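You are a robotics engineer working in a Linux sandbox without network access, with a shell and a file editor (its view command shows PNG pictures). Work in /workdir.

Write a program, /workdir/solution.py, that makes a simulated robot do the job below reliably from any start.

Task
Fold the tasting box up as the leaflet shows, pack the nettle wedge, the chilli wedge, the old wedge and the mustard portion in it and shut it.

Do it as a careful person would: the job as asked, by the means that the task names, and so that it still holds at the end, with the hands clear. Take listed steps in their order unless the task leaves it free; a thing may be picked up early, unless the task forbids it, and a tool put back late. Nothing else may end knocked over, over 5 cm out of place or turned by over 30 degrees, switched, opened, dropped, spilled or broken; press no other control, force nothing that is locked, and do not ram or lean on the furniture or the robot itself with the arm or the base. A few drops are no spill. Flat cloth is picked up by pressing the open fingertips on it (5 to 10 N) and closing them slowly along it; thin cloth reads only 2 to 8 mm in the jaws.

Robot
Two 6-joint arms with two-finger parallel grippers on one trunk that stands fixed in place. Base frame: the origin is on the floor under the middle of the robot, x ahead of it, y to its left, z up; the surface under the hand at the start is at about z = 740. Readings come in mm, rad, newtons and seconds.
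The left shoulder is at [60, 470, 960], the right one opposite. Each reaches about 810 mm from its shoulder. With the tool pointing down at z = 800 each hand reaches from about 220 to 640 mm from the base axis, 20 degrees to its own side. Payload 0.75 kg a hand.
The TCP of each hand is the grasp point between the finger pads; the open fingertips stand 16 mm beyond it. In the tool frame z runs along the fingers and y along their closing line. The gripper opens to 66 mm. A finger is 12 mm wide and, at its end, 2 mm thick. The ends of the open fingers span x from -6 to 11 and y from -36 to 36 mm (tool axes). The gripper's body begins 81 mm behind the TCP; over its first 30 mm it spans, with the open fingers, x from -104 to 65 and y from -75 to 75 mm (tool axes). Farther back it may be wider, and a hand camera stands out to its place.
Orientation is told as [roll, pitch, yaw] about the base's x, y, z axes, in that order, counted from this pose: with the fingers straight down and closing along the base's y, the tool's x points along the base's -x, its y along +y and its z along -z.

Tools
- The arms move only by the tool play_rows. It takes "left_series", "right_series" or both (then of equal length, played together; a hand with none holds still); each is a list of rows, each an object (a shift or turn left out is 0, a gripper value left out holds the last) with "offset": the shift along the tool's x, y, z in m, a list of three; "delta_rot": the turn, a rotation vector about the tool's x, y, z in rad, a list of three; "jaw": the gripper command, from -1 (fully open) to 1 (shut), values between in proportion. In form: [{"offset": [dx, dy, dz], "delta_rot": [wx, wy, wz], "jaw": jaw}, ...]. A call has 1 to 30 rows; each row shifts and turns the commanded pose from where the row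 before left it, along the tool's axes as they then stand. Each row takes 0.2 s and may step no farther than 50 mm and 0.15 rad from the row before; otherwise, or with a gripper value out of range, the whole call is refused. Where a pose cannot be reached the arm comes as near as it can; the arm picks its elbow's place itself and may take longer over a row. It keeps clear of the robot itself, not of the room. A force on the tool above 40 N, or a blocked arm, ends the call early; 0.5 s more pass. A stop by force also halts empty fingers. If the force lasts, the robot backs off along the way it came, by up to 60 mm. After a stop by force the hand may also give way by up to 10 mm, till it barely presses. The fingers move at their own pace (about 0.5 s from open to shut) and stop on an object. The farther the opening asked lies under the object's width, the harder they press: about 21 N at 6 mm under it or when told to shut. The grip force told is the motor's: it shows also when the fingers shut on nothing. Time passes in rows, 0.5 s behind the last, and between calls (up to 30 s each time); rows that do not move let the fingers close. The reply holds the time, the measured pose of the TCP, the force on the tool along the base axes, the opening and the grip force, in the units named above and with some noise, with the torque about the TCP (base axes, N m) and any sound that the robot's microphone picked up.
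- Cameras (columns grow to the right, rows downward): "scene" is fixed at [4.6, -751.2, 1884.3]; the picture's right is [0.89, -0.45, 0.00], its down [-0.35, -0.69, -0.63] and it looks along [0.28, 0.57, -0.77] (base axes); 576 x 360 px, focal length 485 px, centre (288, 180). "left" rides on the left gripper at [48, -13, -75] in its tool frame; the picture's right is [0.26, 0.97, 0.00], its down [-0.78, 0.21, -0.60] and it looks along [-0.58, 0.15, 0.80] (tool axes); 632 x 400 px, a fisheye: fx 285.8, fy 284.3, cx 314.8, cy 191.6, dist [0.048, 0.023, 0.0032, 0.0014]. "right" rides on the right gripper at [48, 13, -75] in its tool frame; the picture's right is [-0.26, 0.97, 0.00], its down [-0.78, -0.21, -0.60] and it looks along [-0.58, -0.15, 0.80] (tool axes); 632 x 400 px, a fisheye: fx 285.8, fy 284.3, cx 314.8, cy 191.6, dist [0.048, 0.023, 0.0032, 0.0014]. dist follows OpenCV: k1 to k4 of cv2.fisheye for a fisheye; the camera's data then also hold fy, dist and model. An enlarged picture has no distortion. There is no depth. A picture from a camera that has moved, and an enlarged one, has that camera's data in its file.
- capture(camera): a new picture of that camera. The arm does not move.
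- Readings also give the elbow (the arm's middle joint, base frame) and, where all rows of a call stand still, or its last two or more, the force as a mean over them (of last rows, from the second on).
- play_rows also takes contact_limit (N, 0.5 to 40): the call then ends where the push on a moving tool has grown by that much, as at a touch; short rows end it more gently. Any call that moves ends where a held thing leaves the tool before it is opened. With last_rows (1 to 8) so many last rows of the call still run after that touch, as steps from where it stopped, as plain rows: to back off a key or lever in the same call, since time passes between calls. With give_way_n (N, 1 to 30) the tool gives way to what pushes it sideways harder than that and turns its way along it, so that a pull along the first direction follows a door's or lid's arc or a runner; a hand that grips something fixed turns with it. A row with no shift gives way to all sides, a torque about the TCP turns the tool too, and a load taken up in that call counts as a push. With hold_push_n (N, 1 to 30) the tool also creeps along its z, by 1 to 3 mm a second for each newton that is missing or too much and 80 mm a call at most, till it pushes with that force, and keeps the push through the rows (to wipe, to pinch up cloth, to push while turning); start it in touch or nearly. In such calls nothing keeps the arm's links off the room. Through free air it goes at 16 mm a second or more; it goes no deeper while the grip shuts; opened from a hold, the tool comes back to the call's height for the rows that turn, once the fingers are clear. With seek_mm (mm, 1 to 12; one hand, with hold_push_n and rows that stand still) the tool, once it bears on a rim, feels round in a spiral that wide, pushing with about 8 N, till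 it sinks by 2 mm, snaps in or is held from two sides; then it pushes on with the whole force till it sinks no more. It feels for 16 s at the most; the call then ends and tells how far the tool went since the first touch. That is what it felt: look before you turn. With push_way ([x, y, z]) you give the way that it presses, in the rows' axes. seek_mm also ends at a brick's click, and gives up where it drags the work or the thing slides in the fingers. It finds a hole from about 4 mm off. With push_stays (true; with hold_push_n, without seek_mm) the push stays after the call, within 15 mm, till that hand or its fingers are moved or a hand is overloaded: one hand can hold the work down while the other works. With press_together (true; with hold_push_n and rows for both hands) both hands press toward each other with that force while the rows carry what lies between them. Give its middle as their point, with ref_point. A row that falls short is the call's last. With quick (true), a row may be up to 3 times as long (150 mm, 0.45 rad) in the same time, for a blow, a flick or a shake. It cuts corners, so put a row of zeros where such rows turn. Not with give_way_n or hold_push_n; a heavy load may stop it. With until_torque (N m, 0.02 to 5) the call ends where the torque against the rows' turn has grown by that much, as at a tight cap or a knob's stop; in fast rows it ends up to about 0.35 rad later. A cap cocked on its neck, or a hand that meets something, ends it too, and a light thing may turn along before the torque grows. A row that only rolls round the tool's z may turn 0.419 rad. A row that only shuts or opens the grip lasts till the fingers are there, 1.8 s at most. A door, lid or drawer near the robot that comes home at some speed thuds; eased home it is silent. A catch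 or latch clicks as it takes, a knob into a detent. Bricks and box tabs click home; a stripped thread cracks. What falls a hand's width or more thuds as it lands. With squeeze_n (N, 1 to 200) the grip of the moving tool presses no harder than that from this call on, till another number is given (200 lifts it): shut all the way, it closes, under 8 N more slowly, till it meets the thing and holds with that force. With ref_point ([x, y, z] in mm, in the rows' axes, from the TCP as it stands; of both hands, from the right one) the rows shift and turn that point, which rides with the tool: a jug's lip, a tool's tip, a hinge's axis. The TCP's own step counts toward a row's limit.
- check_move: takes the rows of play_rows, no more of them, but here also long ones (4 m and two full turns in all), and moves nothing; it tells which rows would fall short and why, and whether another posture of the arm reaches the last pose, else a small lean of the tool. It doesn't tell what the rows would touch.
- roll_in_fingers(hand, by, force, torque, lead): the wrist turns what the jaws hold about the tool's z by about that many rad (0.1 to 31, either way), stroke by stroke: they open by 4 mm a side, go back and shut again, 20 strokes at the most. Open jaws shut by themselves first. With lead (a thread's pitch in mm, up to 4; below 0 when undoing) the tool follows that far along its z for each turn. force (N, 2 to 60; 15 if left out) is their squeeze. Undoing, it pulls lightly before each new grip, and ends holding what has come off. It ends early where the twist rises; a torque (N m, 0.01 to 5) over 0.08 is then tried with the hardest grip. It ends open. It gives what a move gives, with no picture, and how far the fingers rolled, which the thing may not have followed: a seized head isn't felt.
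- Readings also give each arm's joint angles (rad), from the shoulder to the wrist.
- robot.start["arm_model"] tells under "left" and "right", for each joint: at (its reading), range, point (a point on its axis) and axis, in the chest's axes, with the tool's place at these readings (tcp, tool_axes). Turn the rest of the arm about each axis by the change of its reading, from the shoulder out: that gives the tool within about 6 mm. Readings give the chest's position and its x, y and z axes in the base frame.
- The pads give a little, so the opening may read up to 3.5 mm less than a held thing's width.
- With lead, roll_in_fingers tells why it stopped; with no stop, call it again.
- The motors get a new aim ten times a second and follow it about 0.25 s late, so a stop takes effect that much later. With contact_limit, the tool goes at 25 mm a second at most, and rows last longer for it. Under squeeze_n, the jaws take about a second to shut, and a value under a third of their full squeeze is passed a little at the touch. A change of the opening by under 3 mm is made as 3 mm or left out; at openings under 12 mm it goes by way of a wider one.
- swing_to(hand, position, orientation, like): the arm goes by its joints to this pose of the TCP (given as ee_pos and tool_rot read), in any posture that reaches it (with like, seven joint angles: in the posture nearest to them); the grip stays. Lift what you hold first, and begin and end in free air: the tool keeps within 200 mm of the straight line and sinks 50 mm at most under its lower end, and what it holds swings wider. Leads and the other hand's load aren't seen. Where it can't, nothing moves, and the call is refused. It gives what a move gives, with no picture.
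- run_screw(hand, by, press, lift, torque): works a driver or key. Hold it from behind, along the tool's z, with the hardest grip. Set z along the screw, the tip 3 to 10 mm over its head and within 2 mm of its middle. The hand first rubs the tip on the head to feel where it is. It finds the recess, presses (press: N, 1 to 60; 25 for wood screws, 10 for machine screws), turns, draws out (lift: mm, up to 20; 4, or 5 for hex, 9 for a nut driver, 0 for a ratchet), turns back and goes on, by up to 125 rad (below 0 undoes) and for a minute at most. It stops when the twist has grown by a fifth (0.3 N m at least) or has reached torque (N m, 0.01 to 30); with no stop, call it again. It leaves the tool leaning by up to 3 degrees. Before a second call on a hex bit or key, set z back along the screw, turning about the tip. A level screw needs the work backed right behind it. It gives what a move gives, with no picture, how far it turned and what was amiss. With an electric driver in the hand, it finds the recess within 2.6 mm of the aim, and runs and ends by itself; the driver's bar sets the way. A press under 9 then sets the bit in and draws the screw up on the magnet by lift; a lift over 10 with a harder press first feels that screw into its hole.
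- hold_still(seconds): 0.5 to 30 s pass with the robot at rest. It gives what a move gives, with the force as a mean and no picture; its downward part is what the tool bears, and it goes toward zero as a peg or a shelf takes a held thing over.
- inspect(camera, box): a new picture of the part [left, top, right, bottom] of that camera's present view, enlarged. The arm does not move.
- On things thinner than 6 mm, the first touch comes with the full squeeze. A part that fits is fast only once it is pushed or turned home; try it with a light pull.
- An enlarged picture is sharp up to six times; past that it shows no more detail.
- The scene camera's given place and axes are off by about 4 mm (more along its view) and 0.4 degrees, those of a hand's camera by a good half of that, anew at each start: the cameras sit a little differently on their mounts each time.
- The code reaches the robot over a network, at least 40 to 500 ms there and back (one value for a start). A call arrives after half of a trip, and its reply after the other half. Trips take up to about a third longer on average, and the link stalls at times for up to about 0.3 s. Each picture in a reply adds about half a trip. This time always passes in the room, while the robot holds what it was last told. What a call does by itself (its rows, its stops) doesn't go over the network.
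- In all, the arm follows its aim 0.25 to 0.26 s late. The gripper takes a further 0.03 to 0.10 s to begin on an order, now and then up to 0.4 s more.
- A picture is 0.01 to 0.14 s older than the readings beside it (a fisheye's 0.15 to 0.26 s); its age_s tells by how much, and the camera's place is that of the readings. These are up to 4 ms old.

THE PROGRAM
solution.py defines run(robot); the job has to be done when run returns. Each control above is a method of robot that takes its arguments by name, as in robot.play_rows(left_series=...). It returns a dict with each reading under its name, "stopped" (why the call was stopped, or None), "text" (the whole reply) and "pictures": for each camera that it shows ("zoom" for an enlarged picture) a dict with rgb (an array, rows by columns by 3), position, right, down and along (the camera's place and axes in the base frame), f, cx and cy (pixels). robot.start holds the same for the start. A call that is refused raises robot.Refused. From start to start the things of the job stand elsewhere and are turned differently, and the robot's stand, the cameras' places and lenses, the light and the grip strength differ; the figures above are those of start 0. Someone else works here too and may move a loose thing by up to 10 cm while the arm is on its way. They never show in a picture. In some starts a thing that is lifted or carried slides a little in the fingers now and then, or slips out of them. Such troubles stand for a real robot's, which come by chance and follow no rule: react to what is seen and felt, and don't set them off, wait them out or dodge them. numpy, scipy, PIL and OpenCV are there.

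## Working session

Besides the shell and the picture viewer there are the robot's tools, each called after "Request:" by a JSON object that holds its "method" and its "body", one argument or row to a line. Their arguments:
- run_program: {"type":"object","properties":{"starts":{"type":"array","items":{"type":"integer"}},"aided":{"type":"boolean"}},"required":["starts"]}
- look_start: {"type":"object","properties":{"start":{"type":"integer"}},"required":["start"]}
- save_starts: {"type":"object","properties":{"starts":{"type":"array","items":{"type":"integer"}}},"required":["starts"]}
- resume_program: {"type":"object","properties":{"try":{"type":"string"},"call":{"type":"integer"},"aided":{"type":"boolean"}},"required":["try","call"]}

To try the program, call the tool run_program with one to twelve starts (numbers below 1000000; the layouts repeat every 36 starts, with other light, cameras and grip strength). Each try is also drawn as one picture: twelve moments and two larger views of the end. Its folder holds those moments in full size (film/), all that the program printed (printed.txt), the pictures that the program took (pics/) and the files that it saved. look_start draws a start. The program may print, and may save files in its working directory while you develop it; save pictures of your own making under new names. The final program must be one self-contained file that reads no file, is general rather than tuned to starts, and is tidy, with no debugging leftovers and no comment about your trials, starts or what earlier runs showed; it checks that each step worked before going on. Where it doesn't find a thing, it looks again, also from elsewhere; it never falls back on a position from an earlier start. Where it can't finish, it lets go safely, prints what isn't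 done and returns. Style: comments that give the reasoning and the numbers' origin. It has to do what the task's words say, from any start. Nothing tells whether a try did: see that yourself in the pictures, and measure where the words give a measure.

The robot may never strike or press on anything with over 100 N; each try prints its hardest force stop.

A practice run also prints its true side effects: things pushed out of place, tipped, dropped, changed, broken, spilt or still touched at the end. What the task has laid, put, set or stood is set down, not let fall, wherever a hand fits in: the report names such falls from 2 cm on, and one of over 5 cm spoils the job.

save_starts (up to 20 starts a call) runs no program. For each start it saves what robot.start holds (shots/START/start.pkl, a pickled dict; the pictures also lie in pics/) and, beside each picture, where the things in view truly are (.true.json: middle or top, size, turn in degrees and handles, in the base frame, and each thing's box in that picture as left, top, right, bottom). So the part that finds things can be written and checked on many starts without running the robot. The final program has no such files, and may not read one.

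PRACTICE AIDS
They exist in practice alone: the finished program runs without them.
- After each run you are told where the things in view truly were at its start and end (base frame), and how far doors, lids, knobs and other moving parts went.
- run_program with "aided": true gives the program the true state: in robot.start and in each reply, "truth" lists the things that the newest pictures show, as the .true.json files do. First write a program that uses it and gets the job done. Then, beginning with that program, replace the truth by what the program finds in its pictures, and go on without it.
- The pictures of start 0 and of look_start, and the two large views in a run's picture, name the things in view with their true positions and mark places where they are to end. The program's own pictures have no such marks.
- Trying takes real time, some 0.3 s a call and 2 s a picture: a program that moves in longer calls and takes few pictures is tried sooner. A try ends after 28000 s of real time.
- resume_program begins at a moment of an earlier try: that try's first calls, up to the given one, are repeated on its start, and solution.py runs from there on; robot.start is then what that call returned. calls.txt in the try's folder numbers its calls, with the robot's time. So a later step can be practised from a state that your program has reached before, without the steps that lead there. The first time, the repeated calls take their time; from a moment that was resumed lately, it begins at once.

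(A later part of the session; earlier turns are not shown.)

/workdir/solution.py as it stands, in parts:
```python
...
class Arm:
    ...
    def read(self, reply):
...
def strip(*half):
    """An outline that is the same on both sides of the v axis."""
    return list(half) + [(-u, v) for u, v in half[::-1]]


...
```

View /tmp/inside.png

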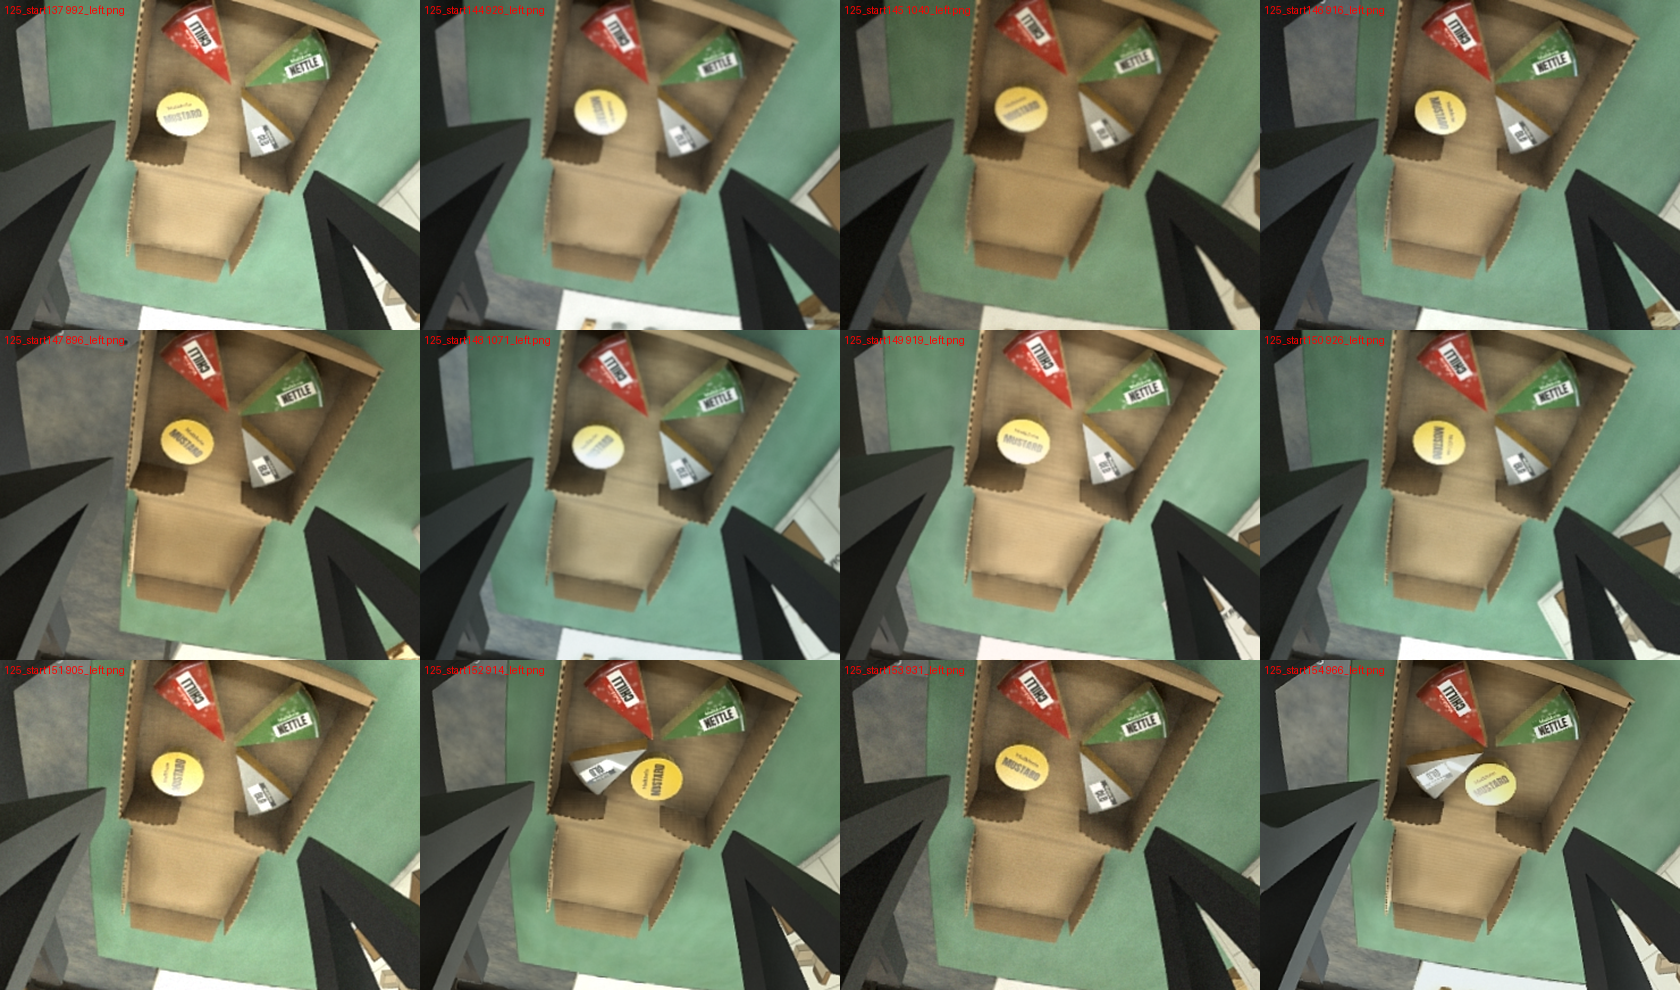

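View /tmp/ends.png

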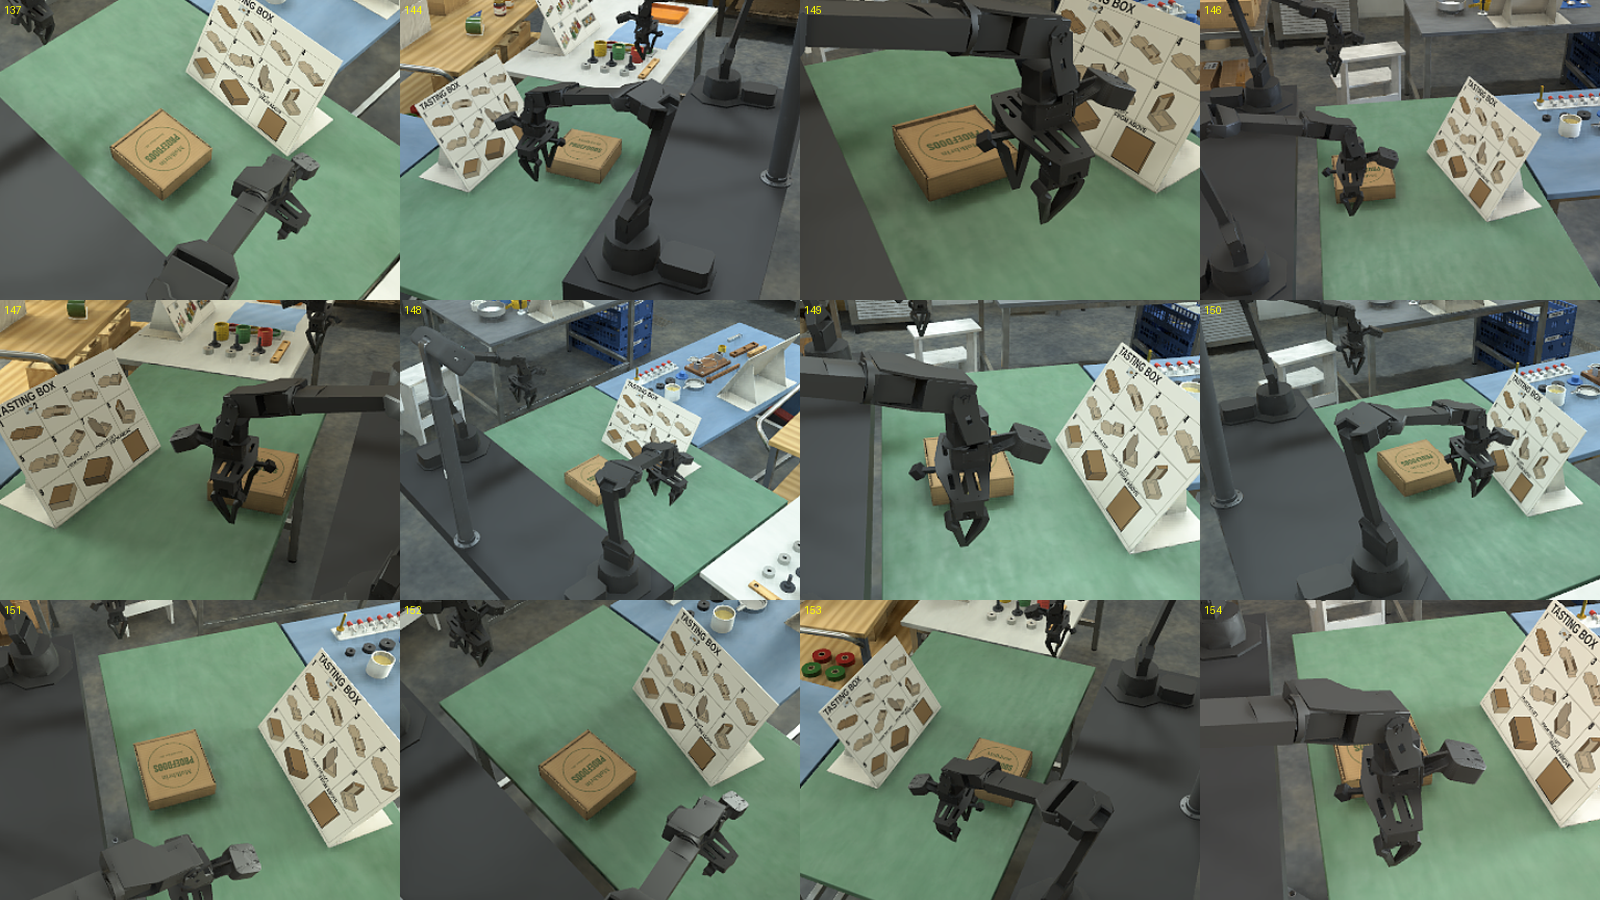

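```bash
cd /workdir; python3 - <<'E'
import glob, json
for d in sorted(glob.glob('runs/125_start*')):
    calls = [l.split() for l in open(d + '/calls.txt') if l[0].isdigit()]
    pics = sorted((int(f.split('/')[-1].split('_')[0]), f) for f in glob.glob(d + '/pics/*.json') if not f.split('/')[-1].startswith('000'))
    shots = [c for c in calls if c[3] in ('capture', 'inspect')]
    if len(shots) != len(pics): print(d, 'count mismatch', len(shots), len(pics))
    z = {int(c[0]): (json.load(open(f))['position'][2], f) for c, (_, f) in zip(shots, pics)}
    last, picks, stops = None, 0, []
    for i, c in enumerate(calls):
        n = int(c[0])
        if n in z:
            last = z[n]
            picks += n > 75 and last[0] < 912
        if c[3] == 'swing_to' and calls[i - 1][3] != 'swing_to' and n > 75 and last[0] < 912:
            stops.append((n, float(c[1])))
    print(d.split('start')[1], 'looks before a grip', picks, 'stops while carrying', stops, '|', open(d + '/printed.txt').read().strip())
E
echo; grep -nE "open\(|pickle|truth|log\(|dev_|checkpoint|import " solution.py; grep -niE "start [0-9]|run [0-9]|trial|practice" solution.py; grep -n "print(" solution.py; python3 -m py_compile solution.py && echo compiles
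```

```text
137 looks before a grip 8 stops while carrying [] | The box is folded, packed and shut.
144 looks before a grip 9 stops while carrying [] | The box is folded, packed and shut.
145 looks before a grip 10 stops while carrying [] | The box is folded, packed and shut.
146 looks before a grip 8 stops while carrying [] | The box is folded, packed and shut.
147 looks before a grip 8 stops while carrying [] | The box is folded, packed and shut.
148 looks before a grip 10 stops while carrying [] | The box is folded, packed and shut.
149 looks before a grip 9 stops while carrying [] | The box is folded, packed and shut.
150 looks before a grip 9 stops while carrying [] | The box is folded, packed and shut.
151 looks before a grip 9 stops while carrying [] | The box is folded, packed and shut.
152 looks before a grip 9 stops while carrying [] | The box is folded, packed and shut.
153 looks before a grip 8 stops while carrying [] | The box is folded, packed and shut.
154 looks before a grip 9 stops while carrying [] | The box is folded, packed and shut.

10:import re
11:from contextlib import suppress
12:from itertools import product
14:import cv2
15:import numpy as np
16:from scipy.ndimage import map_coordinates
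17:from scipy.spatial.transform import Rotation
267:# Colours are told by log(red / green) and log(blue / green), which shade hardly changes. Each
288:        logs = np.log(self.rgb + 4)
294:        hues, lights = hues[lights > np.log(60)], lights[lights > np.log(60)]
295:        self.cast, self.table_light = usual or (np.zeros(2), np.log(120))
609:                trial = Shape(shape.place, {**shape.angles, name: angle})
610:                return sum(evidence(view, trial, with_children(name)) for view in views)
806:def footprint(name, place):
1663:        return TABLE + CARD * (clearance(footprint("", place), outlines(self.folder.shape)) < 0)
1666:        return [footprint(*item) for item in self.places.items() if item[0] != name]
1795:        room = [clearance(footprint(name, station[:3]), walls) for station in way]
1865:        if not grips or clearance(footprint(name, place + shift), self.others(name)) < 10:
1894:                    room = min(clearance(footprint(name, goal), obstacles), 40)
1919:        spins = [0, 30, -30, 60, -60, 90, -90] if clearance(footprint("", place), obstacles) > 28 else [0]
1932:            if (clearance(footprint(name, lying), obstacles) > 0 and clearance(rail, walls) > 0
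1980:                 and self.bare(spot, 55) and clearance(footprint(name, spot), taken) > 33]
1994:                if clearance(footprint(name, self.locate(name)), taken) > 22:
2008:                 if np.abs(footprint(name, slot)[:, :2]).max() < 80]
2011:        return [slot for slot in slots if clearance(footprint(name, slot), others) > 3][:30]
2015:        return np.abs(footprint(name, self.folder.shape.local(self.places[name]))[:, :2]).max() < 84
2258:        print("The box is folded, packed and shut.")
2260:        print(f"Not done: {', '.join(name for name, _ in steps)} ({why}).")
2265:            print(f"The hands could not be taken right out of the way ({why}).")
compiles
```

```bash
cd /workdir; python3 - <<'E'
import glob, json
for d in sorted(glob.glob('runs/122_start*')) + ['runs/124_start29']:
    calls = [l.split() for l in open(d + '/calls.txt') if l[0].isdigit()]
    pics = sorted((int(f.split('/')[-1].split('_')[0]), f) for f in glob.glob(d + '/pics/*.json') if not f.split('/')[-1].startswith('000'))
    shots = [c for c in calls if c[3] in ('capture', 'inspect')]
    z = {int(c[0]): json.load(open(f))['position'][2] for c, (_, f) in zip(shots, pics)}
    last, stops = 999, []
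    for i, c in enumerate(calls):
        n = int(c[0]); last = z.get(n, last)
        if c[3] == 'swing_to' and calls[i - 1][3] != 'swing_to' and n > 75 and last < 912: stops.append(n)
    print(d, len(shots) == len(pics), stops)
E
cmp solution.py runs/125_start154/solution.py && echo "solution.py is the tried file"
```

```text
runs/122_start124 True [509, 651]
runs/122_start133 True []
runs/122_start134 True []
runs/122_start135 True []
runs/122_start136 True [533]
runs/122_start137 True [488, 521]
runs/122_start138 True []
runs/122_start139 True []
runs/122_start140 True []
runs/122_start141 True []
runs/122_start142 True [569]
runs/122_start143 True [622]
runs/124_start29 True [97, 136, 224, 267]
solution.py is the tried file
```

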